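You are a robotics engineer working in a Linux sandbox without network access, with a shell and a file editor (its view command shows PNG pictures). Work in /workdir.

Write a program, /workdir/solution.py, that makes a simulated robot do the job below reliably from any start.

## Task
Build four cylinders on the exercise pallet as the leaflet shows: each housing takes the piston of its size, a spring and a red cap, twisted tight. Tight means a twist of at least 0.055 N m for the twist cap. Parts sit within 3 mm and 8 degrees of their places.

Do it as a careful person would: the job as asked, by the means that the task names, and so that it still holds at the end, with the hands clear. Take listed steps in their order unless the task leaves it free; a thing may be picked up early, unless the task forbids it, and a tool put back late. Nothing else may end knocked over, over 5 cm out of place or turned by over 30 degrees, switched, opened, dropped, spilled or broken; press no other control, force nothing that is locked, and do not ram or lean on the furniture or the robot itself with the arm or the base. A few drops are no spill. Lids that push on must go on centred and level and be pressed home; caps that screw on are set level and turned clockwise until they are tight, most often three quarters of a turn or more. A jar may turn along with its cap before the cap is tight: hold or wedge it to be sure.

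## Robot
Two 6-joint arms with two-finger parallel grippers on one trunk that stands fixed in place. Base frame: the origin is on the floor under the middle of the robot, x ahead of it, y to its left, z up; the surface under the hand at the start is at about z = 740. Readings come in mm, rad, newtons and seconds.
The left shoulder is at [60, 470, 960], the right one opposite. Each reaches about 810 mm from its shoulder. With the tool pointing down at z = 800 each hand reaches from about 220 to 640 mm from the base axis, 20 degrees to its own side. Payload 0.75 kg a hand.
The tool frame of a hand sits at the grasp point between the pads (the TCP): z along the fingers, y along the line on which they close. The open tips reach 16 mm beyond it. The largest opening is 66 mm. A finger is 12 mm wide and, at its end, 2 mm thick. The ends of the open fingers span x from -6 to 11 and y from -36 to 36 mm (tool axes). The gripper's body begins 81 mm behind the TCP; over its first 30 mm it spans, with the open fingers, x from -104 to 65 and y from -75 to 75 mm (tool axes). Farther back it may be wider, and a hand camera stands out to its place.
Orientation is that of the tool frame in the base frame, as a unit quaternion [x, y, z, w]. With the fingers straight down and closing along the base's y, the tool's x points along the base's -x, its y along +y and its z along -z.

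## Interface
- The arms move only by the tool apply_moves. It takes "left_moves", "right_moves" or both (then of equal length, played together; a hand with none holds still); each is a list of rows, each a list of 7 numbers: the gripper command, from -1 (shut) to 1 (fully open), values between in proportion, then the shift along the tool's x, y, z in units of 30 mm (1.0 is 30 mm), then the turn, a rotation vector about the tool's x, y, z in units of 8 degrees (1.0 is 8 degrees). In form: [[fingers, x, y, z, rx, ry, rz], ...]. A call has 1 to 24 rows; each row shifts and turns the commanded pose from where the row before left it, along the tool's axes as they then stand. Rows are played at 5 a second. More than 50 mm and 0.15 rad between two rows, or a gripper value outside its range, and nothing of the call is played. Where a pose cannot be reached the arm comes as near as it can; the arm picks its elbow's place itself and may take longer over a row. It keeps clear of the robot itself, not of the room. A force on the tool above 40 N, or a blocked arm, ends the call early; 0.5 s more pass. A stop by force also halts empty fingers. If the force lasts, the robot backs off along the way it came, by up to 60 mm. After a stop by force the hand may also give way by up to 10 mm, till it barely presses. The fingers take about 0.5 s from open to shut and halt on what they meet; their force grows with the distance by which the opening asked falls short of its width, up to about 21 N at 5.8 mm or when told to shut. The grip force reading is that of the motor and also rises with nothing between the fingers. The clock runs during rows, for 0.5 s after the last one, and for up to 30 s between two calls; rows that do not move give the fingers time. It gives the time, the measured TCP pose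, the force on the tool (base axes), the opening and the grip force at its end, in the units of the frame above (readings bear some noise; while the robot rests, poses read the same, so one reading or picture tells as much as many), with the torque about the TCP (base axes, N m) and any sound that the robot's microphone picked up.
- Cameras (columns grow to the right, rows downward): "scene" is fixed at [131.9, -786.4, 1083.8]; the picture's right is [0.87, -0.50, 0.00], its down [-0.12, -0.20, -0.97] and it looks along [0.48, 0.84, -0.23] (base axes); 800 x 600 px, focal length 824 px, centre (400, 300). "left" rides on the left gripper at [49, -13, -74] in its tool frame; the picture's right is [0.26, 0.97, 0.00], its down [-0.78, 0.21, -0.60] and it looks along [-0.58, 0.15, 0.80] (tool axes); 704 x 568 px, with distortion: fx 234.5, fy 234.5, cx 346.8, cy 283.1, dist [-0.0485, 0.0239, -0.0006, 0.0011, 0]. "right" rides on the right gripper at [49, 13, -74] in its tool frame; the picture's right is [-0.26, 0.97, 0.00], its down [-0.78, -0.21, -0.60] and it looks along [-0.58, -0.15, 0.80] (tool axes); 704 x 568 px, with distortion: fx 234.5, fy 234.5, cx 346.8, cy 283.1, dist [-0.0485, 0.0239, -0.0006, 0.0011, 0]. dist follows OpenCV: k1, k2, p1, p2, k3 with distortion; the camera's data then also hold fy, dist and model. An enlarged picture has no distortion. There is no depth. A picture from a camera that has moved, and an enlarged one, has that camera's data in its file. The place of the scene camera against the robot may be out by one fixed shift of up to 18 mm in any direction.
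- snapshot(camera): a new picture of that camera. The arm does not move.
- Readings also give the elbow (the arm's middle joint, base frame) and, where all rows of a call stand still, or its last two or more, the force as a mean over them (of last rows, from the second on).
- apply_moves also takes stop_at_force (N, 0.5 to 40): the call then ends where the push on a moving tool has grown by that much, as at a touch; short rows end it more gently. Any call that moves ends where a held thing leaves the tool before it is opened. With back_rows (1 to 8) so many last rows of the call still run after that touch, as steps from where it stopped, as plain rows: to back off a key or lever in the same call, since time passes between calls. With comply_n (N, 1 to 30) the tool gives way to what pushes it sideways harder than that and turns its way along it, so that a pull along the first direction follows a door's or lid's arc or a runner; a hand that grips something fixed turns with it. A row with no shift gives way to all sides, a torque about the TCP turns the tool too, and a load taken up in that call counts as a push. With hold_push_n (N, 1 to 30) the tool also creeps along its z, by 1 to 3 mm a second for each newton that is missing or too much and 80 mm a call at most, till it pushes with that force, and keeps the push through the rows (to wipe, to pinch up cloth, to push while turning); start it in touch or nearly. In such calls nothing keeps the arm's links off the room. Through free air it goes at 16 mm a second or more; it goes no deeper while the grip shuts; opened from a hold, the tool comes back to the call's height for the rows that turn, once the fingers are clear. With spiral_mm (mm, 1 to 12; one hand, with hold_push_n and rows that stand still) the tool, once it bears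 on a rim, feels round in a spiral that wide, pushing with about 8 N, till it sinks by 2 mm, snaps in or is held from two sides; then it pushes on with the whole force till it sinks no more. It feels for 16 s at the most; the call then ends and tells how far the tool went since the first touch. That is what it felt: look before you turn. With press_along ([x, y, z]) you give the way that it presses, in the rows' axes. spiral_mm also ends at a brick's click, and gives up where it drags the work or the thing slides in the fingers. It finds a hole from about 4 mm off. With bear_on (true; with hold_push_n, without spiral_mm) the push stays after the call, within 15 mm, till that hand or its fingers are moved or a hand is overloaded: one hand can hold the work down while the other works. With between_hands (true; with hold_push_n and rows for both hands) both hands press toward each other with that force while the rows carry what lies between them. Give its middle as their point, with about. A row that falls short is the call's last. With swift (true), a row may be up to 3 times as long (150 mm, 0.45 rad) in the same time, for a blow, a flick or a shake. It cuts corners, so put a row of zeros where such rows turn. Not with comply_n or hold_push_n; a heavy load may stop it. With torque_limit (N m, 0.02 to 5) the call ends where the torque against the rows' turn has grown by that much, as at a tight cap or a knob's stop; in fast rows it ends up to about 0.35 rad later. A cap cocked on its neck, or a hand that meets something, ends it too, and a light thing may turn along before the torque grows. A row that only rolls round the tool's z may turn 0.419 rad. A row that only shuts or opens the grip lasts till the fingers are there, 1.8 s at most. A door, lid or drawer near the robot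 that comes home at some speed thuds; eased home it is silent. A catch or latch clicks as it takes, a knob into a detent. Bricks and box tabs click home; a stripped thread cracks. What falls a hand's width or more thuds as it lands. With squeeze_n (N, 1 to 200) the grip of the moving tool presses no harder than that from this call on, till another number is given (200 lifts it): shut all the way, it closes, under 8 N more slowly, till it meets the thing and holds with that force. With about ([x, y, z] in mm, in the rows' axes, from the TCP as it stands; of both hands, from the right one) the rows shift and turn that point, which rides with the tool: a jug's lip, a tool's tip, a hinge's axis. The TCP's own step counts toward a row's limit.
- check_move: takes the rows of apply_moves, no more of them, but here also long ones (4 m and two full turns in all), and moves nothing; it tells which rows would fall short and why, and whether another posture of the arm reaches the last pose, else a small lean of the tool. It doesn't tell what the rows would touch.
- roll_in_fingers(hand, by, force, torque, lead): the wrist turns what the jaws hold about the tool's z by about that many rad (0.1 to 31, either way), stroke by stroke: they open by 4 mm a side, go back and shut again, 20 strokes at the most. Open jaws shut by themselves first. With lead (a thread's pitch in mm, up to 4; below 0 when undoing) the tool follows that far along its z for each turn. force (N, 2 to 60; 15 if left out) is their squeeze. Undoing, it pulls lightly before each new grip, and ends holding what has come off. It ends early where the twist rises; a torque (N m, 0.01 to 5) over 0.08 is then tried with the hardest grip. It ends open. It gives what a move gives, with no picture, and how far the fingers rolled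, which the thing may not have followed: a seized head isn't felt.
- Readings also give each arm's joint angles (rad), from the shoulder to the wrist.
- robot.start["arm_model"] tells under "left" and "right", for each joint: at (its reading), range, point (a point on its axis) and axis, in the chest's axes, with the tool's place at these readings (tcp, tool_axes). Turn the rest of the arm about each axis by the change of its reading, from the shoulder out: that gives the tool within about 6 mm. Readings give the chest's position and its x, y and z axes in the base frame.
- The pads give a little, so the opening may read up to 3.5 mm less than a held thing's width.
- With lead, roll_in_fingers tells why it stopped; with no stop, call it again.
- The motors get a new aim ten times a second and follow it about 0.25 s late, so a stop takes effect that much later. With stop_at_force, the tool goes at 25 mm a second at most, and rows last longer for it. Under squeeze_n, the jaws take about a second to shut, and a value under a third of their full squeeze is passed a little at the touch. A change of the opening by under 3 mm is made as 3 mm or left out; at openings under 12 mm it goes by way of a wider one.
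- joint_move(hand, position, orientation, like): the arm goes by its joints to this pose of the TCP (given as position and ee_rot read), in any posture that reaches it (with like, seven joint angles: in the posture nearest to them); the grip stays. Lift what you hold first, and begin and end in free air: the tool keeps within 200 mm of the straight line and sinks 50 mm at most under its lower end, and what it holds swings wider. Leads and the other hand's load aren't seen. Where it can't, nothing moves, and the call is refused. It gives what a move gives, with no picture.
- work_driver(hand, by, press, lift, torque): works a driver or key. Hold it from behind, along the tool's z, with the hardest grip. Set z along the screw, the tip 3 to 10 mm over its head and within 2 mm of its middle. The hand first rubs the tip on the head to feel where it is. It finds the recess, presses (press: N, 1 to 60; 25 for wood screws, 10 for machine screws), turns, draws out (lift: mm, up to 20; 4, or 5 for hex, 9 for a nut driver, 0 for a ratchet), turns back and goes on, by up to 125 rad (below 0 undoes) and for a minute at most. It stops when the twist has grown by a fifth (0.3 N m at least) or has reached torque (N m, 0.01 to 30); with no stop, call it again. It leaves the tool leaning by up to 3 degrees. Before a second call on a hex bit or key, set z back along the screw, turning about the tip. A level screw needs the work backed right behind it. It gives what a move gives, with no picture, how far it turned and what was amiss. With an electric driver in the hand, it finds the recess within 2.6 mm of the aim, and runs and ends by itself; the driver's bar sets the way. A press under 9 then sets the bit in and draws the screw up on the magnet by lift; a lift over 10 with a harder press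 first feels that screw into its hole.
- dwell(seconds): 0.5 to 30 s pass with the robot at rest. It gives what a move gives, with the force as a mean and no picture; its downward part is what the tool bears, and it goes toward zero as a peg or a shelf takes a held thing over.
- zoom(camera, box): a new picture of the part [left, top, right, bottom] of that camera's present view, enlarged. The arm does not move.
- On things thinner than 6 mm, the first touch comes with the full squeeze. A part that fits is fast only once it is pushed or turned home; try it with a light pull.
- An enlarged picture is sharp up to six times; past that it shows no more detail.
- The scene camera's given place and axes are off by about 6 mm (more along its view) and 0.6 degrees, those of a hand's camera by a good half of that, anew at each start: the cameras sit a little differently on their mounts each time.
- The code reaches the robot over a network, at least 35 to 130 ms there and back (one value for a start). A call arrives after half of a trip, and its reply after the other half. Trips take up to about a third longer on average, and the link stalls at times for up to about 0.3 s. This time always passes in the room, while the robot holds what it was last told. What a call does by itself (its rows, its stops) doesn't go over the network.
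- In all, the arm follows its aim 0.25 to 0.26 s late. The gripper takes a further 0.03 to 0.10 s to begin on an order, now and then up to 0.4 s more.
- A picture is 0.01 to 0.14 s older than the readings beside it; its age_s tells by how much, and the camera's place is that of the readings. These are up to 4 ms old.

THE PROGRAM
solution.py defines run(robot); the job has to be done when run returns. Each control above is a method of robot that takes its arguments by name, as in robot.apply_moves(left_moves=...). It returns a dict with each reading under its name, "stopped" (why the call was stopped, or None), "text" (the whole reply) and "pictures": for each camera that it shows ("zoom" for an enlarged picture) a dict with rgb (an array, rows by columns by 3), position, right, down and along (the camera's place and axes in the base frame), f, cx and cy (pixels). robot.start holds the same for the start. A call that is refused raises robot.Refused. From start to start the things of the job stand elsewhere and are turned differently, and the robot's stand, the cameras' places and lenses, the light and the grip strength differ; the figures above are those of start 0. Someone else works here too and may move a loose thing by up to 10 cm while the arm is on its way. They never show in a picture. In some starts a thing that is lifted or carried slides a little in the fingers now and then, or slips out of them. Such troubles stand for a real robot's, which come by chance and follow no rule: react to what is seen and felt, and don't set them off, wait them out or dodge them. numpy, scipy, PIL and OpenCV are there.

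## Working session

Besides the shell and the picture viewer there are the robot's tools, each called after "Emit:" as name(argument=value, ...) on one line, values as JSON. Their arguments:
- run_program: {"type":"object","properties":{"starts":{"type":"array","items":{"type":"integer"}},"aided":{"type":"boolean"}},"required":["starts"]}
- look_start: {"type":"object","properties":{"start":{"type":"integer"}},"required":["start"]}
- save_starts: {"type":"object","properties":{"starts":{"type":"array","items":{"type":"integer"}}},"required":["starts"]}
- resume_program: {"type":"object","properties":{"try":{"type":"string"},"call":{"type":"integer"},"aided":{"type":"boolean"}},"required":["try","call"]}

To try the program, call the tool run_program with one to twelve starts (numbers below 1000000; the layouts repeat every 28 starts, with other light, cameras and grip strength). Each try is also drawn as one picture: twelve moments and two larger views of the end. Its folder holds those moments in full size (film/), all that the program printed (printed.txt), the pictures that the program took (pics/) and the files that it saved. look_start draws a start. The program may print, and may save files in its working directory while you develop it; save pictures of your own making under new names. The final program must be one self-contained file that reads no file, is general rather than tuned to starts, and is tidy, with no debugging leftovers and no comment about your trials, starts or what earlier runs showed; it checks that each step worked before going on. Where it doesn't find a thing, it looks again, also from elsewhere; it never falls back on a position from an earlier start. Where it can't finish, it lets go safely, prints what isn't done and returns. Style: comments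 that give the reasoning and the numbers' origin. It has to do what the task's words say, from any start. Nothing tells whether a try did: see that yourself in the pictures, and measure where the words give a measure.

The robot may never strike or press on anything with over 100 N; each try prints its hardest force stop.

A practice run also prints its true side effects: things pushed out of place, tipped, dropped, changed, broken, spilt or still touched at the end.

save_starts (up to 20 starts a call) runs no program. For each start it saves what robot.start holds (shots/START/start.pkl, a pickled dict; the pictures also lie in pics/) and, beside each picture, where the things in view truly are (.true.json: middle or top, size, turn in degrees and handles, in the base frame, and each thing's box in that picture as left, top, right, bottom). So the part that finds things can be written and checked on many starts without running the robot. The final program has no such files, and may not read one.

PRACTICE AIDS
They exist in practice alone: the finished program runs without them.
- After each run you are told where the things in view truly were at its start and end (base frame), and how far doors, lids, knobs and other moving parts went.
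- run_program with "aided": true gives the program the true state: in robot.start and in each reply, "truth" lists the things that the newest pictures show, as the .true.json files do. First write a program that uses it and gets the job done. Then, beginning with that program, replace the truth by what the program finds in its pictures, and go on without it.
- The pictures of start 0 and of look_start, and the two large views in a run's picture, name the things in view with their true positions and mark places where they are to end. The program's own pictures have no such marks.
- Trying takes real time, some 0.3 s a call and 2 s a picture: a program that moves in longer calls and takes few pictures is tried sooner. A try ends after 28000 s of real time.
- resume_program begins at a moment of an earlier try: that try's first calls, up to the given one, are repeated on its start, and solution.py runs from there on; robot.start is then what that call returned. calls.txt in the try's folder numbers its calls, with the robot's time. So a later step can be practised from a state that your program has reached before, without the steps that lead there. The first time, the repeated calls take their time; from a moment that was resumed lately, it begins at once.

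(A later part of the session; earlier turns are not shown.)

```bash
cd /workdir; cat src/c_parts.py src/f_finding.py src/g_calibration.py
```

```text
from b_vision import *  # DEV
# ---------------------------------------------------------------- the things
# All sizes are in mm and were measured by fitting outlines to enlarged pictures.

TABLE, BOARD, PLATE, POCKET = 740.0, 748.0, 792.7, 3.85
CLEAR = 0.55  # true fits find a larger share of a part's edges than this, false ones a smaller
POCKETS = {"far left": (56, 34.1), "far right": (56, -34.1), "near left": (-56, 34.1), "near right": (-56, -34.1)}


class Pallet:
    """The top plate, seen from its middle: pockets, centre hole, outline, label."""
    freedom, colour = 6, None

    def __init__(self):
        E = [ring(2.75, 0, 1, step=0.7)]
        for c in POCKETS.values():
            E += [ring(21.75, 0, -1, c, 4), ring(20.7, 0, 1, c)]
        L, W, cut = 83.1, 57.2, 11
        C = [(L, W - cut, 0), (L - cut, W, 0), (cut - L, W, 0), (-L, W - cut, 0)]
        C += [(-x, -y, 0) for x, y, _ in C]
        E += [stroke(a, b, step=2.5) for a, b in zip(C, C[1:] + C[:1])]
        C = np.array([(-22.65, -57.1, 0), (28, -57.1, 0), (28, -41.1, 0), (-22.65, -41.1, 0)])
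        E += [stroke(a, b, np.cross(UP, unit(b - a))) for a, b in zip(C, np.roll(C, -1, 0))]
        self.top = np.concatenate(E)
        self.floors = [(ring(20.6, -POCKET, 0, c), c) for c in POCKETS.values()]

    def edges(self, eye):
        E = [self.top]
        for F, c in self.floors:
            d = eye - F[:, :3]
            E.append(F[norm(F[:, :2] - d[:, :2] * F[:, 2:3] / d[:, 2:] - c, axis=1) < 20.2])
        return np.concatenate(E)


@dataclass(eq=False)
class Kind:
    name: str
    shape: object
    hull: list  # cylinders (r, z0, z1) that enclose it
    tilts: tuple  # the ways it can rest: (degrees, number of directions)
    spot: float  # the radius of the patch of colour that it makes from above
    grain: float  # the step in which it is sought in a picture
    grip: float  # the height on its axis at which the fingertips take it
    past: float  # how far they reach past the axis
    width: float  # what lies between them then
    short: float  # how far short of its place it comes down
    dip: float  # the angle by which it is tipped then: its far edge low, or below 0 its near edge
    # Heights of its foot over the pocket's floor:
    mouth: float  # as it begins to go in
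    safe: float  # from which it may be let go
    goal: float  # to which the fingers take it
    seat: float  # when it is home
    squeeze: float = 200

    def __post_init__(self):
        self.middle = UP * self.shape.height / 2
        self.skin = np.concatenate([ring(r, z, step=6)[:, :3] for r, z0, z1 in self.hull for z in (z0, z1)])
        self.bulk = Convex(self.skin + 1.5 * unit(self.skin - self.middle))


def housing(colour, bore):
    shape = Turned(colour, [(17.35, 20, 0.65, 24.15), (17.35, 19.4, 0, 25), (bore, 12.3, 0, 24), (0, 20, 0.65, 4)],
                   [(20, 0.65, 0), (20, 24.15, 0), (19.4, 25, 0), (17.35, 25, 1), (12.3, 24, -1), (bore, 24, 1)],
                   [(20, 0.65, 24.15)], 1.5)
    return Kind(colour + " housing", shape, [(20, 0, 25)], ((0, 1), (20, 8), (90, 12)), spot=18, grain=1.0,
                grip=15, past=2, width=40, short=2.8, dip=4 * DEG, mouth=POCKET, safe=2.95, goal=1.4, seat=0)


def piston(colour, r, dip):
    shape = Turned(colour, [(0, r, 0.5, 3.95), (0, 4.27, 0, 23.8), (0, 3.7, 0, 24.4)],
                   [(r, 0.5, 0), (r, 3.95, 0), (4.27, 23.8, 0), (3.7, 24.4, 0), (1.9, 24.4, 1), (4.27, 3.95, 0)],
                   [(r, 0.5, 3.95), (4.27, 3.95, 23.8)], 0.9)
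    return Kind(colour + " piston", shape, [(r, 0, 4), (4.3, 4, 24.4)], ((0, 1), (27, 10), (102, 30)), spot=6, grain=0.7,
                grip=17, past=2, width=8.5, short=2.8, dip=dip * DEG, mouth=24, safe=19, goal=17, seat=2.95)


PALLET = Pallet()
GREEN, YELLOW, SILVER = housing("green", 10.8), housing("yellow", 10.8), housing("silver", 8.5)
BLUE, BRASS = piston("blue", 9.75, 7), piston("brass", 7.8, 4)  # the brass one has less play, and wedges if tipped far
ROD_ENDS = {kind: Turned(kind.shape.colour, [(0, 4.27, 0, 23.8), (0, 3.7, 0, 24.4)],
                         [(4.27, 23.8, 0), (3.7, 24.4, 0), (1.9, 24.4, 1)], [(4.27, 22, 23.8)], 0.4) for kind in (BLUE, BRASS)}
SPRING = Kind("black spring", Coil(), [(7, 0, 17.45)], ((0, 1), (90, 19)), spot=6, grain=0.5,
              grip=11.5, past=2, width=14, short=1.8, dip=-8 * DEG, mouth=26.4, safe=23.8, goal=20.5, seat=6.4, squeeze=8)
CAP = Kind("red cap", Turned("red", [(4.9, 20, 4.4, 7.2), (5.2, 19.2, 4.4, 8), (4.9, 14, 0, 7.2)],
                             [(20, 4.4, 0), (20, 7.2, 0), (4.9, 7.4, 1)], [(20, 4.4, 7.2)], 1.5),
           [(15, 0, 4.4), (20, 4.4, 8)], ((0, 1), (18, 6)), spot=18, grain=1.0,
           grip=5, past=0, width=40, short=2.0, dip=-5 * DEG, mouth=24, safe=23.6, goal=22.0, seat=21.95)
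KINDS = GREEN, YELLOW, SILVER, CAP, BLUE, BRASS, SPRING  # the large ones first

# What the leaflet shows in each pocket, in the order of its steps. The far
# pockets come first, so that no hand has to reach over a part just set in.
LEAFLET = {"far left": (SILVER, BRASS, SPRING, CAP), "far right": (YELLOW, BLUE, SPRING, CAP),
           "near left": (GREEN, BLUE, SPRING, CAP), "near right": (GREEN, BLUE, SPRING, CAP)}


def tipped(T, mid, tilts):
    """T, tipped about its point mid by each (degrees, number of directions)."""
    return [turned(T, rot(T[:3, :3] @ level(2 * np.pi * k / n) * t * DEG), apply(T, mid))
            for t, n in tilts for k in range(n)]


def outside(flat, height):
    """The distance from a prism, given those from its wall and from its ends."""
    return np.hypot(np.maximum(flat, 0), np.maximum(height, 0)) + np.minimum(np.maximum(flat, height), 0)


class Part:
    def __init__(self, kind, T):
        self.kind, self.pose = kind, T
        self.gaps = None  # mm by mm round it, the distance from the board and the hoses

    @property
    def middle(self):
        return apply(self.pose, self.kind.middle)

    @property
    def lowest(self):
        return apply(self.pose, self.kind.skin)[:, 2].min()

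    def distance(self, P):
        Q = apply(inv(self.pose), P)
        r = np.hypot(Q[:, 0], Q[:, 1])
        return np.min([outside(r - R, np.maximum(z0 - Q[:, 2], Q[:, 2] - z1)) for R, z0, z1 in self.kind.hull])

    def headroom(self, P):
        """The least distance of these points from the low things round it.
        Off its map there may be a plug, 10 mm high, anywhere."""
        if self.gaps is None:
            return np.inf
        cell = np.round(P[:, :2] - self.middle[:2]).astype(int) + len(self.gaps) // 2
        mapped = ((cell >= 0) & (cell < len(self.gaps))).all(1)
        flat = np.where(mapped, self.gaps[tuple(np.where(mapped, cell.T, 0))], -30)
        return outside(flat, P[:, 2] - np.where(mapped, BOARD, TABLE + 10)).min()
from e_room import *  # DEV
# ---------------------------------------------------------------- finding parts


def disc(r):
    a = np.arange(-int(r), int(r) + 1)
    return (np.hypot(*np.meshgrid(a, a)) <= r).astype(np.uint8)


def mean_in(mask, r):
    return cv2.filter2D(mask.astype(np.float32), -1, disc(r) / disc(r).sum())


class Ground:
    """A picture laid flat at the height of its middle, a cell to the mm."""

    def __init__(self, view, middle, half):
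        steps = np.arange(-half, half + 1.0)
        self.points = middle + np.stack(np.meshgrid(steps, steps, [0], indexing="ij"), -1)[:, :, 0]
        self.seen = view.shows(self.points.reshape(-1, 3)).reshape(len(steps), -1)
        blur = 0.3 * view.f / view.depth(middle)
        self.rgb = view.sample(cv2.GaussianBlur(view.rgb, (0, 0), blur), view.pixel(self.points))
        self.seen &= self.rgb.any(-1)  # the corners that undistorting leaves empty
        self.colour = colours(self.rgb, view.table)

    def shows(self, p, r):
        """Whether all within r of p is in the picture."""
        near = norm(self.points - p, axis=-1) < r
        return near.sum() > 3 * r * r and self.seen[near].all()

    def spots(self, kind):
        """Patches of the kind's colour and size as (score, point), the clearest first."""
        colour = self.colour
        if kind is SPRING:  # the ground shows through it: it is only darker than what is round it
            light = colour["light"].astype(np.float32)
            mask = cv2.morphologyEx(light, cv2.MORPH_CLOSE, disc(11)) - light > 0.22
            mask &= mean_in(colour["blue"] | colour["green"] | colour["brass"] | colour["red"], 3) < 0.1
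        else:
            mask = colour[kind.shape.colour]
        mask, r = mask & self.seen, kind.spot
        near, far = 1.3 * r + 6, 1.3 * r + 12
        around = (mean_in(mask, far) * far ** 2 - mean_in(mask, near) * near ** 2) / (far ** 2 - near ** 2)
        score = cv2.GaussianBlur(mean_in(mask, r) - around, (0, 0), 2)
        peaks = (score == cv2.dilate(score, disc(r + 5))) & (score > 0.3) & (mean_in(self.seen, r + 4) > 0.97)
        return sorted(zip(score[peaks], self.points[peaks]), key=SCORE, reverse=True)

    def gaps(self):
        """For each cell, how far it is from the board or anything else on the table."""
        taken = (mean_in(self.seen & ~self.colour["table"], 1.5) > 0.6).astype(np.uint8)
        return cv2.distanceTransform(1 - taken, cv2.DIST_L2, 3).clip(0, 30) - cv2.distanceTransform(taken, cv2.DIST_L2, 3).clip(0, 30)


def sight(view, kind, T, reach, tilts, depth):
    """Fit a part within reach mm of pose T, and depth mm nearer or farther."""
    guesses = tipped(T, kind.middle, tilts)
    if kind is SPRING:
        guesses = [G @ pose(about_z(k * np.pi / 3)) for G in guesses for k in range(6)]
    return view.find(kind.shape, view.at_depths(guesses, kind.middle, (-depth, 0, depth)), reach, kind.grain)


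def identify(view, kind, p):
    """Fit a part at a spot, however it rests. The first fit may have got only
    the widest part of its outline right, so tilts round that one are tried too."""
    first = max((sight(view, kind, pose(p=p - kind.middle), 10, [tilt], 7) for tilt in kind.tilts), key=SCORE)
    if kind is SPRING or first[0] < 0.25:
        return first
    return max(first, sight(view, kind, first[1], 5, ((0, 1), (6, 6), (12, 12), (18, 18)), 3), key=SCORE)


def tinted(view, kind, T):
    """The share of the part's body, at pose T, that has its colour in the picture."""
    if kind is SPRING:
        return 1.0
    P = apply(T, np.concatenate([ring(0.8 * r, z, step=r / 3)[:, :3] for r, z0, z1 in kind.hull for z in np.arange(z0 + 1, z1, 3)]))
    return colours(view.sample(view.rgb, view.pixel(P)[None]), view.table, 0.7)[kind.shape.colour].mean()


def wire_across(view, kind, T):
    """Whether a spring's wire runs across the rod of the piston at pose T. Down a bare rod
    the colour only fades; behind a wire it drops to nothing and comes back by half or more."""
    toward = np.arctan2(*(view.eye - T[:3, 3])[1::-1])
    P = np.array([[T[:3, 3] + 4.27 * level(toward + a) + z * UP for a in (-0.4, 0, 0.4)] for z in np.arange(23.4, 8, -0.25)])
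    P = P[view.shows(P[:, 1])]
    if len(P) < 10:
        return False
    red, _, blue = np.log((view.sample(view.rgb, view.pixel(P)).mean(1) + 6) / (view.table + 6)).T
    tint = blue - red if kind is BLUE else red - blue
    sides = np.minimum(np.maximum.accumulate(tint), np.maximum.accumulate(tint[::-1])[::-1])
    return (sides - tint).max() > 0.3 * tint.max() > 0.1


def settled(part):
    """What stands on a flat surface is quite upright; a few degrees are the fit's error."""
    axis = part.pose[:3, 2]
    if abs(axis[2]) > np.cos(5 * DEG):
        part.pose = turned(part.pose, swing(axis, UP * np.sign(axis[2])), part.middle)
    return part
from f_finding import *  # DEV
# ---------------------------------------------------------------- calibration
# The readings are degrees away from the truth. The errors behave like fixed
# offsets of the joints, so a few looks at the pallet find them for this start.


class Unfinished(Exception):
    """The job cannot go on."""


def viewpoint(arm, p):
    """A pose from which the camera looks down on p from 240 mm, clear of the fingers."""
    for lean in range(10, 50, 5):
        R = leaning(arm.bearing(p), lean * DEG)
        H = pose(R, p - R @ (arm.mount()[:3, 3] + 240 * about_y(-7 * DEG)[:, 2]))
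        if arm.reaches(H) and apply(H, hand_points(66))[:, 0].min() > BODY:
            return H
    return None


def sweep(arm, H):
    arm.follow(arm.arc(arm.joints(H)))


def see_own_fingers(arm):
    """Find where the camera sits against the fingertips."""
    offsets = []
    for opening in (20, 40, 30, 50):
        arm.fingers(opening)
        view = arm.look(arm.hand[:3, 3], 52)
        view.covers = []
        guesses = view.at_depths([arm.hand], np.zeros(3), np.arange(-12, 13, 2))
        score, T = view.find(Fingers(arm.width), guesses, 15, 0.4)
        note("fingers", arm.side, score, (inv(arm.hand) @ T)[:3, 3])  # DEV
        if score > 0.5:
            offsets.append((inv(arm.hand) @ T)[:3, 3])
        if len(offsets) == 2:
            arm.given_mount = shifted(arm.given_mount, -np.mean(offsets, 0))
            return arm.fingers(66)
    raise Unfinished(f"the {arm.side} camera does not show its fingers")


def see_table(arm):
    """Take the colour of the bare table under the hand."""
    ground = Ground(arm.look(), np.array([*arm.hand[:2, 3], TABLE]), 60)
    arm.table = np.median(ground.rgb[ground.seen], 0)


def seek_pallet(view, places):
    """Fit the pallet near one of these places, allowing for an arm that is not yet calibrated."""
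    def fit(p, reach):
        guesses = [G for turn in range(-9, 10, 3) for G in tipped(pose(about_z(turn * DEG), p), np.zeros(3), ((0, 1), (4, 4)))]
        score, T = view.find(PALLET, view.at_depths(guesses, np.zeros(3), (-14, -7, 0, 7, 14)), reach, 1.5, keep=8)
        # Two pockets alone would also fit one row further on, so most of the plate must show.
        return score * min(1, view.shows(apply(T, PALLET.top[:, :3])).mean() / 0.8), T

    score, T = max((fit(p, 45) for p in places), key=SCORE)
    # Away from where a search began the perspective is another, so it begins anew where it ended.
    again = fit(view.eye + (T[:3, 3] - view.eye) * (PLATE - view.eye[2]) / (T[2, 3] - view.eye[2]), 15)
    return max((score, T), again, key=SCORE)


def find_pallet(arm):
    """Look down on the table in front of the trunk, from the middle outward.
    Gives the picture that shows the pallet, and its pose."""
    for x, y in itertools.product((520, 420, 620), (40, 150, -70)):
        H = viewpoint(arm, np.array([x, y, TABLE + 25]))
        if H is not None:
            sweep(arm, H)
            view = arm.look([x, y, PLATE], 150)
            score, T = seek_pallet(view, [np.array([x, y + dy, PLATE]) for dy in (0, 50, -50)])
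            note("pallet", score, T[:3, 3], rotvec(T[:3, :3]) / DEG)  # DEV
            if score > 0.55:
                return view, T
    raise Unfinished(f"the {arm.side} camera did not find the pallet")


def adjust(arms, sightings, pallet):
    """Choose both arms' errors and the pallet's place so that all sightings
    (arm, joints, pallet in the camera's frame) agree. Gives the pallet's pose."""
    spread = np.r_[[3 * DEG] * 3, [6 * DEG] * 3, [DEG] * 3, [3.0] * 3]  # of the errors, weighed against 1 mm

    def pallet_at(x):
        return pose(about_z(x[26]), [x[24], x[25], PLATE])

    def misses(x):
        out = [x[:12] / spread, x[12:24] / spread]
        for arm, q, seen in sightings:
            errors = x[12 * arms.index(arm):][:12]
            H = arm.hand_at(q, errors)
            off = pallet_at(x) @ inv(H @ arm.mount(errors) @ seen)
            out += [apply(off, H[:3, 3]) - H[:3, 3], 2.5 * rotvec(off[:3, :3]) / DEG]
        return np.concatenate(out)

    start = np.r_[arms[0].errors, arms[1].errors, pallet[:2, 3], np.arctan2(pallet[1, 0], pallet[0, 0])]
    fit = least_squares(misses, start, loss="soft_l1", x_scale="jac")
    arms[0].errors, arms[1].errors = fit.x[:12], fit.x[12:24]
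    adjust.rms = np.sqrt(np.mean(fit.fun[24:] ** 2))  # DEV
    return pallet_at(fit.x)


def calibrate(arms):
    """Gives the pallet's pose. The first arm ends at home, the second over the pallet."""
    for arm in arms:
        sweep(arm, arm.home)
        see_table(arm)
        see_own_fingers(arm)
    sightings = []
    for arm in arms:
        view, T = find_pallet(arm)
        sightings.append((arm, arm.q, inv(view.camera) @ T))
        pallet, count = adjust(arms, sightings, T), 0
        # Turn, lean and roll in degrees, and height: each works other joints.
        for turn, lean, roll, height in ((0, 25, 35, 70), (0, 25, -35, 70), (-30, 42, 0, 60), (30, 42, 0, 60),
                                         (0, 30, 0, 60), (15, 35, 15, 80), (-15, 35, -15, 80)):
            R = leaning(arm.bearing(pallet[:3, 3]) + turn * DEG, lean * DEG, roll * DEG)
            H = pose(R, pallet[:3, 3] - R @ [15, 0, height / np.cos(lean * DEG)])
            if count < 4 and arm.reaches(H):
                sweep(arm, H)
                view = arm.look(pallet[:3, 3], 100)
                score, T = view.find(PALLET, [pallet], 15, 1.0)
                if score < 0.65:
                    score, T = seek_pallet(view, [pallet[:3, 3]])
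                note("pallet", arm.side, score, T[:3, 3], rotvec(T[:3, :3]) / DEG)  # DEV
                if score > 0.55:
                    sightings.append((arm, arm.q, inv(view.camera) @ T))
                    pallet, count = adjust(arms, sightings, pallet), count + 1
        if count < 3:
            raise Unfinished(f"the {arm.side} camera did not make out the pallet")
        if arm is arms[0]:
            sweep(arm, arm.home)
    note("calibrated", adjust.rms, pallet[:3, 3], np.arctan2(pallet[1, 0], pallet[0, 0]) / DEG, [a.errors[:9] / DEG for a in arms])  # DEV
    return pallet
```

```bash
cd /workdir; cat src/b_vision.py; cat devrun.py; cat sm.sh
```

```text
from a_base import *  # DEV
# ---------------------------------------------------------------- shapes
# A shape tells which of its edges a camera sees: points, tangents, and for
# each the direction in which the picture gets brighter (zero if unknown).


def ring(r, z, bright=0, centre=(0, 0), step=1.5):
    n = max(12, int(2 * np.pi * r / step))
    a = np.arange(n) * 2 * np.pi / n
    out = np.c_[np.cos(a), np.sin(a), np.zeros(n)]
    return np.c_[r * out + [*centre, z], np.cross(UP, out), bright * out]


def stroke(a, b, bright=(0, 0, 0), step=1.5):
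    a, b = np.asarray(a, float), np.asarray(b, float)
    n = max(2, int(norm(b - a) / step))
    t = (np.arange(n)[:, None] + 0.5) / n
    return np.c_[a + t * (b - a), np.tile([*unit(b - a), *bright], (n, 1))]


class Turned:
    """A part of revolution, z up from its foot. Blocks are (r0, r1, z0, z1),
    rims (r, z, +1 if brighter outside), walls (r, z0, z1). A small rim gets as
    many points as a large one, since it tells as much."""
    freedom = 5

    def __init__(self, colour, blocks, rims, walls, step):
        self.colour, self.walls, self.step = colour, walls, step
        self.rims = np.concatenate([ring(*r, step=min(step, r[0] / 7)) for r in rims])
        self.radius = max(b[1] for b in blocks)
        self.height = max(b[3] for b in blocks)
        solid = np.zeros((300, 240), np.uint8)  # 0.1 mm cells, z from -2
        for r0, r1, z0, z1 in blocks:
            solid[round(z0 * 10) + 20:round(z1 * 10) + 21, round(r0 * 10):round(r1 * 10) + 1] = 1
        self.solid = cv2.erode(solid, np.ones((5, 5), np.uint8))

    def hides(self, P, eye):
        d = unit(eye - P)
        mid = (([0, 0, self.height / 2] - P) * d).sum(1)
        reach = np.hypot(self.radius, self.height / 2)
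        hidden = norm(P + d * np.maximum(mid, 0)[:, None] - [0, 0, self.height / 2], axis=1) < reach
        t = np.maximum(mid[hidden, None] + np.arange(-reach, reach, 0.7), 0.5)
        X = P[hidden, None] + d[hidden, None] * t[..., None]
        i = np.clip(X[..., 2] * 10 + 20.5, 0, 299).astype(int)
        j = np.minimum(np.hypot(X[..., 0], X[..., 1]) * 10 + 0.5, 239).astype(int)
        hidden[hidden] = self.solid[i, j].any(1)
        return hidden

    def edges(self, eye):
        E = [self.rims]
        for (r, z0, z1), s in itertools.product(self.walls, (1, -1)):
            a = np.arctan2(eye[1], eye[0]) + s * np.arccos(min(1, r / np.hypot(*eye[:2])))
            E.append(stroke(r * level(a) + z0 * UP, r * level(a) + z1 * UP, step=self.step))
        E = np.concatenate(E)
        return E[~self.hides(E[:, :3], eye)]


class Convex:
    """A convex solid that may stand in the line of sight."""

    def __init__(self, corners):
        self.corners = np.array(corners, float)
        self.faces = np.unique(ConvexHull(self.corners).equations.round(6), axis=0)

    def hides(self, P, eye):
        a = P @ self.faces[:, :3].T + self.faces[:, 3]
        b = self.faces[:, :3] @ eye + self.faces[:, 3]
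        t = a / np.where(a == b, 1e-9, a - b)
        enter = np.where(a > 0, t, 0).max(1)
        leave = np.where(b > 0, t, 1).min(1)
        return (enter < leave) & ~((a > 0) & (b > 0)).any(1)


def finger_corners(side, width, length):
    """The hand's frame has the tool's axes and its origin midway between the
    fingertips. A fingertip is 10 x 1.5 mm; the slopes of its four faces were
    measured in the hand cameras' pictures."""
    return [[x, side * (width / 2 + y), -d] for d in (0, length)
            for x in (-5.05 - 0.343 * d, 5.05 + 0.193 * d)
            for y in (0.14 + 0.093 * d, 1.68 + 0.463 * d)]


class Fingers:
    freedom, colour = 3, None

    def __init__(self, width):
        self.width = width
        self.solids = []
        for s in (1, -1):
            self.solids.append(Convex(finger_corners(s, width, 60)))
            self.solids.append(Convex([[x, s * (width / 2 + y), z] for x, z in
                                       ((-22, -46), (14, -46), (-32, -62), (25, -58), (-32, -100), (25, -100))
                                       for y in (7, 28)]))

    def hides(self, P, eye):
        return np.any([c.hides(P, eye) for c in self.solids], 0)

    def edges(self, eye):
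        E = []
        for s in (1, -1):
            C = np.array(finger_corners(s, self.width, 25))
            ray = C - eye
            side = np.cross(ray.mean(0), [0, 1, 0])
            flat = np.c_[ray[:, 1], ray @ unit(side)] / (ray @ unit(ray.mean(0)))[:, None]
            hull = ConvexHull(flat).vertices
            for i, j in zip(hull, np.roll(hull, 1)):
                if min(i, j) < 4:  # corners 4 to 7 are only where the model ends
                    out = unit(np.cross(ray[i], ray[j]))
                    E.append(stroke(C[i], C[j], out * np.sign(out @ (C[i] - C.mean(0))), 0.8))
        return np.concatenate(E)


class Coil:
    """The spring: black wire, so both of its outlines are dark inside."""
    freedom, colour = 6, None
    radius, height, wire = 7.0, 17.45, 0.45

    def __init__(self):
        turn = np.linspace(0, 5.47, 490)
        z = np.interp(turn, [0, 0.72, 4.75, 5.47], [0.45, 1.03, 16.42, 17.0])  # its ends are wound close
        self.line = np.c_[6.55 * np.cos(2 * np.pi * turn), 6.55 * np.sin(2 * np.pi * turn), z]
        self.along = unit(np.gradient(self.line, axis=0))

    def hides(self, P, eye):
        return np.zeros(len(P), bool)

    def edges(self, eye):
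        """Only where the ground shows beside the wire; turns that overlap in the picture have no edge between them."""
        line, along = self.line[::3], self.along[::3]
        out = unit(np.cross(along, line - eye))
        E = np.concatenate([np.c_[line + s * self.wire * out, along, s * out] for s in (1, -1)])
        nearest = (unit(E[:, :3] + 0.2 * E[:, 6:] - eye) @ unit(self.line - eye).T).max(1)
        return E[np.sqrt(2 - 2 * np.minimum(nearest, 1)) * norm(E[:, :3] - eye, axis=1) > self.wire + 0.08]


# ---------------------------------------------------------------- pictures


def colours(rgb, table, s=1.0):
    """Which pixels have which colour. Each is taken relative to the bare table,
    which cancels the camera's cast; the bounds lie in the gaps between the
    clusters that the things form in log(red/green) and log(blue/green).
    A strictness s below 1 lets in highlights and reflections too."""
    red, green, blue = np.moveaxis(np.log((rgb + 6.0) / (table + 6.0)), -1, 0)
    a, b, light = (red - green) / s, (blue - green) / s, (red + green + blue) / 3
    return {"green": (a < -0.3) & (b < -0.1), "blue": b > 0.38, "red": a > 0.85,
            "yellow": (b < -0.6) & (a > 0.1), "brass": (b < -0.48) & (a > 0.1),
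            "silver": (abs(a - 0.19 / s) < 0.12 / s ** 2) & (abs(b - 0.07 / s) < 0.13 / s ** 2) & (light > -0.6 / s),
            "table": (np.hypot(a, b) < 0.14) & (light > -0.9), "light": light}


class View:
    """A picture, with its camera's pose (right, down, along as x, y, z) and the
    colour that this camera gives the table."""

    def __init__(self, picture, camera, table):
        self.rgb, self.camera, self.table = picture["rgb"], camera, table
        self.f = picture["f"]
        self.centre = np.array([picture["cx"], picture["cy"]]) - 0.5
        if np.any(picture.get("dist", 0)):
            K = np.array([[self.f, 0, self.centre[0]], [0, picture["fy"], self.centre[1]], [0, 0, 1]])
            flat = K.copy()
            flat[1, 1] = self.f
            self.rgb = cv2.undistort(self.rgb, K, np.array(picture["dist"]), None, flat)
        # The square root evens out the grain between dark and bright parts.
        self.root = np.sqrt(self.rgb.astype(np.float32) + 8)
        self.smooth = cv2.GaussianBlur(self.root, (0, 0), 0.8)
        self.covers = []  # (shape, pose) of things that may stand in the way
        self.maps = {}

    @property
    def eye(self):
        return self.camera[:3, 3]

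    def pixel(self, P):
        d = (P - self.eye) @ self.camera[:3, :3]
        return self.centre + self.f * d[..., :2] / np.maximum(d[..., 2:], 1.0)

    def ray(self, uv):
        xy = (np.asarray(uv, float) - self.centre) / self.f
        return np.concatenate([xy, np.ones_like(xy[..., :1])], -1) @ self.camera[:3, :3].T

    def depth(self, p):
        return (p - self.eye) @ self.camera[:3, 2]

    def sample(self, image, uv):
        uv = uv.astype(np.float32)
        return cv2.remap(image, uv[..., 0], uv[..., 1], cv2.INTER_LINEAR, borderMode=cv2.BORDER_REPLICATE)

    def shows(self, P):
        uv = self.pixel(P)
        seen = (uv > 3).all(1) & (uv < np.array(self.rgb.shape[1::-1]) - 4).all(1) & (self.depth(P) > 15)
        for shape, T in self.covers:
            if seen.any():
                back = inv(T)
                seen[seen] = ~shape.hides(apply(back, P[seen]), apply(back, self.eye))
        return seen

    def outline(self, shape, T, every=1):
        """The visible edges: points, pixels, normals and signs of contrast."""
        E = shape.edges(apply(inv(T), self.eye))[::every]
        P = apply(T, E[:, :3])
        seen = self.shows(P)
        E, P = E[seen], P[seen]
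        uv = self.pixel(P)
        t = unit(self.pixel(P + 0.05 * E[:, 3:6] @ T[:3, :3].T) - uv)
        n = np.c_[-t[:, 1], t[:, 0]]
        sign = np.sign(((self.pixel(P + 0.05 * E[:, 6:] @ T[:3, :3].T) - uv) * n).sum(1))
        return P, uv, n, sign

    def beside(self, colour):
        """1 within 3 pixels of this colour, else 0: only there can a part's edge be."""
        if colour not in self.maps:
            mask = np.ones(self.rgb.shape[:2], np.uint8)
            if colour:
                mask &= colours(self.smooth ** 2 - 8, self.table, 0.45)[colour]
            self.maps[colour] = cv2.dilate(cv2.medianBlur(mask, 3), np.ones((7, 7), np.uint8)).astype(np.float32)
        return self.maps[colour]

    def edge_maps(self, scale, pad, colour):
        """How well an edge fits at each pixel of the shrunk picture: 16
        directions of rising brightness, then 8 of any change of colour."""
        if (scale, pad, colour) not in self.maps:
            im = cv2.resize(self.root, None, fx=scale, fy=scale, interpolation=cv2.INTER_AREA)
            im = cv2.GaussianBlur(im, (0, 0), 0.6)
            gx, gy = (cv2.Sobel(im, cv2.CV_32F, *k, scale=0.125) for k in ((1, 0), (0, 1)))
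            whole = (gx ** 2 + gy ** 2).mean(2) + 1e-6
            full = 255 * (cv2.resize(self.beside(colour), im.shape[1::-1], interpolation=cv2.INTER_AREA) > 0.3)
            maps = []
            for k in range(24):
                g = gx * np.cos(k * np.pi / 8) + gy * np.sin(k * np.pi / 8)
                g = np.maximum(g.mean(2), 0) ** 2 if k < 16 else (g ** 2).mean(2)
                m = (full * g / (g + 0.04) * (g / whole) ** 3).astype(np.uint8)
                m = cv2.blur(cv2.dilate(m, np.ones((2, 2), np.uint8), anchor=(0, 0)), (2, 2))
                maps.append(np.pad(m, pad))
            self.maps[scale, pad, colour] = np.array(maps)
        return self.maps[scale, pad, colour]

    def search(self, shape, guesses, reach, grain, keep=6):
        """Slide each guessed pose over the picture by up to reach mm, in steps
        of about grain mm; the best (score, pose) pairs."""
        per_mm = self.f / max(self.depth(guesses[0][:3, 3]), 30)
        scale = min(1.0, round(1 / (grain * per_mm), 2))
        r = int(reach * per_mm * scale) + 1
        windows = sliding_window_view(self.edge_maps(scale, r + 1, shape.colour), (2 * r + 1,) * 2, (1, 2))
        found = []
        for T in guesses:
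            P, uv, n, sign = self.outline(shape, T, 2)
            if len(P) < 15:
                continue
            way = np.round(np.arctan2(n[:, 1], n[:, 0]) / (np.pi / 8)).astype(int)
            way = np.where(sign == 0, 16 + way % 8, (way + 8 * (sign < 0)) % 16)
            u, v = np.round((uv + 0.5) * scale + 0.5).astype(int).T
            score = windows[way, v, u].sum(0, dtype=np.uint32)
            dv, du = np.unravel_index(score.argmax(), score.shape)
            mid = P.mean(0)
            now, then = self.ray(self.pixel(mid)), self.ray(self.pixel(mid) + np.array([du - r, dv - r]) / scale)
            found.append((score.max() / 255 / (len(P) + 10), shifted(T, (then - now) * self.depth(mid))))
        return sorted(found, key=SCORE, reverse=True)[:keep]

    def refine(self, shape, T, spans=(8, 5, 3, 2), freedom=None):
        """Pull the shape's edges onto the picture's, looking ever fewer pixels
        to each side. Gives the share of its edges that were found, and the pose."""
        free = freedom or shape.freedom
        score = 0.0
        for span in spans:
            P, uv, n, sign = self.outline(shape, T)
            if len(P) < 15:
                return 0.0, T
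            o = np.arange(-1.5 * span - 1, 1.5 * span + 1.1, 0.5)
            line = uv[:, None] + n[:, None] * o[:, None]
            along = np.c_[n[:, 1], -n[:, 0]][:, None]
            profile = sum(self.sample(self.smooth, line + k * along) for k in (-1.5, 0, 1.5)) / 3
            step = profile[:, 2:] - profile[:, :-2]
            g = np.where(sign[:, None] == 0, np.sqrt((step ** 2).mean(2)), sign[:, None] * step.mean(2))
            before, here, after = g[:, :-2], g[:, 1:-1], g[:, 2:]
            peak = np.maximum(here - 0.04, 0) ** 2 * (here > before) * (here >= after)
            strength = peak / (peak + 0.1 ** 2) * self.sample(self.beside(shape.colour), line[:, 2:-2])
            place = o[2:-2] + np.clip(0.25 * (before - after) / np.minimum(before - 2 * here + after, -1e-6), -0.25, 0.25)
            J = np.stack([((self.pixel(P + 0.01 * d) - uv) * n).sum(1) * 100 for d in np.eye(3)], 1)
            mid = P.mean(0)
            J = np.c_[J, np.cross(P - mid, J) @ T[:3, :3]][:, :free]
            if free == 5:  # a part of revolution must tip about a point of its axis
                mid = T[:3, 3] + T[:3, 2] * ((mid - T[:3, 3]) @ T[:3, 2])
                J[:, 3:] = (np.cross(P - mid, J[:, :3]) @ T[:3, :3])[:, :2]
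            x, rows = np.zeros(free), np.arange(len(P))
            for _ in range(6):
                miss = place - (J @ x)[:, None]
                weight = strength * np.exp(-0.5 * (miss / (0.55 * span)) ** 2)
                best = weight.argmax(1)
                w, miss = weight[rows, best], miss[rows, best]
                x += np.linalg.solve((J.T * w) @ J + np.diag([0.05] * 3 + [10.0] * 3)[:free, :free], (J.T * w) @ miss)
            x = np.r_[x, np.zeros(6 - free)]
            T = shifted(turned(T, rot(T[:3, :3] @ x[3:]), mid), x[:3])
            score = w.sum() / (len(w) + 10)
            self.last = P, uv, n, miss, w  # DEV
        return score, T

    def find(self, shape, guesses, reach, grain, keep=6, freedom=None):
        """The best (score, pose) near these guesses. A wide pull can lead edges that lie
        close together astray, so the best slides are also tried with a narrow one."""
        slid = [T for _, T in self.search(shape, guesses, reach, grain, keep)]
        rough = sorted((self.refine(shape, T, (10, 7, 4), freedom) for T in slid), key=SCORE, reverse=True)
        fine = [self.refine(shape, T, (4, 3, 2), freedom) for _, T in rough[:3]]
        fine += [self.refine(shape, T, (2, 2, 2), freedom) for T in slid[:3]]
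        return max(fine, key=SCORE, default=(0.0, guesses[0]))

    def at_depths(self, guesses, mid, steps):
        """The guesses moved along the line of sight by these many mm."""
        return [shifted(T, d * unit(apply(T, mid) - self.eye)) for T in guesses for d in steps]
# dev harness
import sys; sys.path.insert(0,'/workdir/src')
import pickle,os,glob,json,time,traceback
import a_base
from i_job import *
import c_parts
TIMES=[]
SHAPES={**{k.name:k.shape for k in KINDS},**{k.name+' bulk':k.bulk for k in KINDS},'pallet':PALLET,'blue end':ROD_ENDS[BLUE],'brass end':ROD_ENDS[BRASS]}
a_base.NAMES.update({id(S):n for n,S in SHAPES.items()})
KIND={k.name:k for k in KINDS}
def loadview(path):
    d=np.load(path); covers,items,extra=pickle.loads(d['rest'].tobytes())
    v=View(dict(rgb=cv2.imdecode(d['png'],1),f=float(d['f']),cx=d['centre'][0]+.5,cy=d['centre'][1]+.5),d['camera'],d['table'])
    v.covers=[(SHAPES[n] if isinstance(n,str) else Fingers(n),T) for n,T in covers]
    return v,items,extra
class Counted:
    def __init__(s,robot,n=0): s.__dict__.update(r=robot,n=n,start=robot.start,Refused=robot.Refused)
    def __getattr__(s,name):
        if name.startswith('__'): raise AttributeError(name)
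        def f(**k):
            if s.n>LIMIT[0]: raise Stop()
            s.n+=1; t=time.time(); r=getattr(s.r,name)(**k); rows=len(k.get('left_moves',k.get('right_moves',[])))
            TIMES.append((name,rows,time.time()-t,len(r.get('pictures',{}))))
            if r.get('stopped'): note('STOPPED',r['stopped'])
            if 'truth' in r and name=='zoom': TRUTH[0]=r['truth']
            if r.get('sound'): note('SOUND',r['sound'])
            return r
        return f
    def __getstate__(s): return {'n':s.n}
    def __setstate__(s,d): s.__dict__.update(d)
TRUTH=[None]
_note=a_base.note
def true_line(near):
    T=TRUTH[0]
    if T is None: return ''
    things=T['things'] if isinstance(T,dict) else T
    D={t['name'].split()[-1]:t for t in things if norm(np.array(t['centre'][:2])-near[:2])<30}
    s=' '.join(f"{k}{np.array(t['centre'][:2],int)} t{t['tilt']} z{np.array(t['foot_top_z'],int)}" for k,t in D.items() if k in('cap','housing'))
    return s+(' yaw %d REL %d'%(D['housing']['yaw'],(D['cap']['yaw']-D['housing']['yaw'])%360) if 'cap' in D and 'housing' in D else '')
_look=Arm.look
def look(arm,point=None,half=None):
    v=_look(arm,point,half)
    if point is not None and TRUTH[0] is not None and 800<point[2]<830:
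        s=true_line(np.array(point))
        if 'REL' in s: note('      TRUE',s)
    return v
Arm.look=look
class Stop(BaseException): pass
class Pk(pickle.Pickler):
    def persistent_id(s,o): return o.name if isinstance(o,Kind) else None
class Un(pickle.Unpickler):
    def find_class(s,m,n): return super().find_class('i_job' if n=='Part' else m,n)
    def persistent_load(s,n): return [k for k in KINDS if k.name==n][0]
STOP=[None]; LIMIT=[10**6]; BUDGET=[170]; T0=time.time()
def checkpoint(job,name):
    rb=job.arms[0].robot
    for a in job.arms: a.reply={k:v for k,v in a.reply.items() if k!='pictures'}
    with open(f"ck_{name.replace(' ','_')}.pkl",'wb') as f: Pk(f).dump(job)
    note('=====',name,'t',int(job.arm.reply['time_s']),'real',int(time.time()-T0))
    LIMIT[0]=rb.n+BUDGET[0]
    if STOP[0] and name.startswith(STOP[0]): raise Stop()
Job.checkpoint=checkpoint
def load(path):
    return Un(open(path if path.startswith('/') else '/workdir/runs/'+path,'rb')).load()
def start_no(): return int(os.getcwd().split('start')[-1].split('_')[0])
def main(robot,resume=None,stop=None,work=None):
    STOP[0]=stop
    if resume:
        job=load(resume); rb=job.arms[0].robot; rb.__dict__.update(r=robot,start=robot.start,Refused=robot.Refused)
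    else:
        rb=Counted(robot); job=Job(rb)
    a_base.ROBOT[0]=rb
    try:
        (work or Job.work)(job); job.leave(); job.report(); print('DONE')
    except Stop: print('stop')
    except Exception:
        e=traceback.format_exc(); note(e); print(e[-200:])
    for n in {t[0] for t in TIMES}: note(n,len([t for t in TIMES if t[0]==n]),'rows',sum(t[1] for t in TIMES if t[0]==n),'time',sum(t[2] for t in TIMES if t[0]==n))
    note('cpu',time.process_time())
    print('calls',rb.n,'real',int(time.time()-T0))
#!/bin/bash
for d in /workdir/runs/${1}_*; do echo "## $(basename $d) $(grep '=====' $d/log.txt | tail -1) $(grep cpu $d/log.txt | cut -d' ' -f2-)"; grep "MISHAP\|STOPPED\|SOUND\|GONE\|astray\|False\|Error\|Unfinished\|spare -\|LAG\|set down" $d/log.txt | cut -c1-${2:-110} | uniq -f1 | head -${3:-14}; grep GAIN $d/log.txt | cut -d' ' -f4- | tr '\n' '|'; echo; done
```

```bash
cd /workdir; export OMP_NUM_THREADS=1; time python3 t67.py 144 hard 2>&1 | tail -70; ls shots | head -40; cat shots/7/pics/*scene.true.json 2>/dev/null | head -60
```

```text
('black spring', 90) Counter({2: 24, 1: 24}) turned 8 time 0.9 max 1.7
     [666. -68.] 0 near right ['NONE']
     [666. -68.] 30 near left ['NONE']
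     [666. -68.] 60 far left ['NONE']
     [666. -68.] 90 near right ['NONE']
     [666. -68.] 120 far right ['NONE']
     [666. -68.] 150 far right ['NONE']
     [666. -68.] 180 far right ['NONE']
     [666. -68.] 240 far left ['NONE']
     [666. -68.] 270 near left ['NONE']
     [666. -68.] 300 near right ['NONE']
     [666. -68.] 330 far right ['NONE']
     [ 685. -168.] 90 far right ['NONE']
     [ 685. -168.] 120 near right ['NONE']
     [ 685. -168.] 150 far right ['NONE']
     [ 685. -168.] 270 near right ['NONE']
     [ 685. -168.] 300 near right ['NONE']
     [ 685. -168.] 330 near left ['NONE']
('blue piston', 105) Counter({2: 32, 1: 16}) turned 10 time 2.3 max 5.1
     [699. 332.] 0 far left ['NONE']
     [699. 332.] 330 far left ['NONE']
     [646. 131.] 0 far left ['NONE']
     [646. 131.] 210 near right ['NONE']
     [646. 131.] 270 near right ['NONE']
     [646. 131.] 300 near left ['NONE']
     [646. 131.] 330 near right ['NONE']
     [696. 191.] 0 near right ['NONE']
     [696. 191.] 30 near left ['NONE']
     [696. 191.] 60 far left ['NONE']
     [696. 191.] 90 near left ['NONE']
     [696. 191.] 210 near left ['NONE']
     [696. 191.] 240 near right ['NONE']
     [696. 191.] 270 far right ['NONE']
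     [696. 191.] 300 far left ['NONE']
     [696. 191.] 330 far right ['NONE']
('brass piston', 101) Counter({2: 21, 1: 18, 3: 9}) turned 24 time 2.0 max 7.8
     [691. 281.] 0 far left ['NONE']
     [691. 281.] 30 far left ['NONE']
     [691. 281.] 60 far left ['NONE']
     [691. 281.] 240 far left ['NONE']
     [691. 281.] 270 far left ['NONE']
     [691. 281.] 300 far left ['NONE']
     [691. 281.] 330 far left ['NONE']
     [677. 161.] 0 far left ['NONE']
     [677. 161.] 30 far left ['NONE']
     [677. 161.] 60 far left ['NONE']
     [677. 161.] 90 far left ['NONE']
     [677. 161.] 210 far left ['NONE']
     [677. 161.] 240 far left ['NONE']
     [677. 161.] 270 far left ['NONE']
     [677. 161.] 300 far left ['NONE']
     [677. 161.] 330 far left ['NONE']
     [691. 430.] 0 far left ['NONE']
     [691. 430.] 330 far left ['NONE']
0
1
10
11
12
13
14
15
16
17
18
19
2
20
21
22
23
24
25
26
27
3
4
5
6
7
8
9
{"time_s": 0.0, "things": [{"name": "narrow housing", "centre": [466.0, 450.0, 758.0], "size": [40.0, 40.0, 25.0], "yaw": 1.0, "tilt": 18, "foot_top_z": [740.0, 776.0], "box": [235, 155, 262, 181]}, {"name": "narrow piston", "centre": [691.0, 281.0, 746.0], "size": [16.0, 16.0, 24.0], "yaw": 90.0, "tilt": 100, "foot_top_z": [733.0, 759.0], "box": [404, 166, 418, 179]}, {"name": "piston spring", "centre": [565.0, -287.0, 756.0], "size": [14.0, 14.0, 17.0], "yaw": 83.0, "tilt": 0, "foot_top_z": [748.0, 765.0], "box": [574, 476, 587, 487]}, {"name": "wide housing", "centre": [637.0, 196.0, 760.0], "size": [40.0, 40.0, 25.0], "yaw": 174.0, "tilt": 0, "foot_top_z": [748.0, 773.0], "box": [405, 204, 429, 232]}, {"name": "wide piston", "centre": [602.0, 262.0, 760.0], "size": [20.0, 19.0, 24.0], "yaw": -33.0, "tilt": 0, "foot_top_z": [748.0, 772.0], "box": [371, 196, 383,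 210]}, {"name": "piston spring", "centre": [495.0, -167.0, 756.0], "size": [14.0, 14.0, 17.0], "yaw": -9.0, "tilt": 0, "foot_top_z": [748.0, 765.0], "box": [485, 438, 496, 450]}, {"name": "wide housing", "centre": [619.0, 349.0, 760.0], "size": [40.0, 40.0, 25.0], "yaw": -70.0, "tilt": 0, "foot_top_z": [748.0, 773.0], "box": [343, 148, 367, 175]}, {"name": "wide piston", "centre": [435.0, 383.0, 747.0], "size": [20.0, 19.0, 24.0], "yaw": -94.0, "tilt": 105, "foot_top_z": [732.0, 763.0], "box": [249, 198, 265, 214]}, {"name": "piston spring", "centre": [518.0, -255.0, 756.0], "size": [14.0, 14.0, 17.0], "yaw": 90.0, "tilt": 0, "foot_top_z": [748.0, 765.0], "box": [536, 478, 547, 489]}, {"name": "wide housing", "centre": [457.0, 201.0, 759.0], "size": [40.0, 40.0, 25.0], "yaw": 91.0, "tilt": 20, "foot_top_z": [740.0, 777.0], "box": [312, 262, 341, 289]}, {"name": "wide piston", "centre": [476.0, 264.0, 760.0], "size": [20.0, 19.0, 24.0], "yaw": 27.0, "tilt": 0, "foot_top_z": [748.0, 772.0], "box": [309, 235, 321, 249]}, {"name": "piston spring", "centre": [465.0, -315.0, 747.0], "size": [14.0, 14.0, 17.0], "yaw": -105.0, "tilt": 90, "foot_top_z": [737.0, 757.0], "box": [533, 535, 547, 550]}, {"name": "twist cap", "centre": [624.0, -135.0, 762.0], "size": [40.0, 40.0, 8.0], "yaw": -89.0, "tilt": 0, "foot_top_z": [758.0, 766.0], "box": [529, 362, 556, 388]}, {"name": "twist cap", "centre": [625.0, -205.0, 762.0], "size": [40.0, 40.0, 8.0], "yaw": -64.0, "tilt": 0, "foot_top_z": [758.0, 766.0], "box": [561, 398, 588, 424]}, {"name": "twist cap", "centre": [626.0, -274.0, 762.0], "size": [40.0, 40.0, 8.0], "yaw": -39.0, "tilt": 0, "foot_top_z": [758.0, 766.0], "box": [593, 434, 621, 462]}, {"name": "twist cap", "centre": [628.0, -344.0, 762.0], "size": [40.0, 40.0, 8.0], "yaw":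 -14.0, "tilt": 0, "foot_top_z": [758.0, 766.0], "box": [627, 472, 656, 501]}]}
real	2m4.684s
user	4m2.879s
sys	0m0.109s
```

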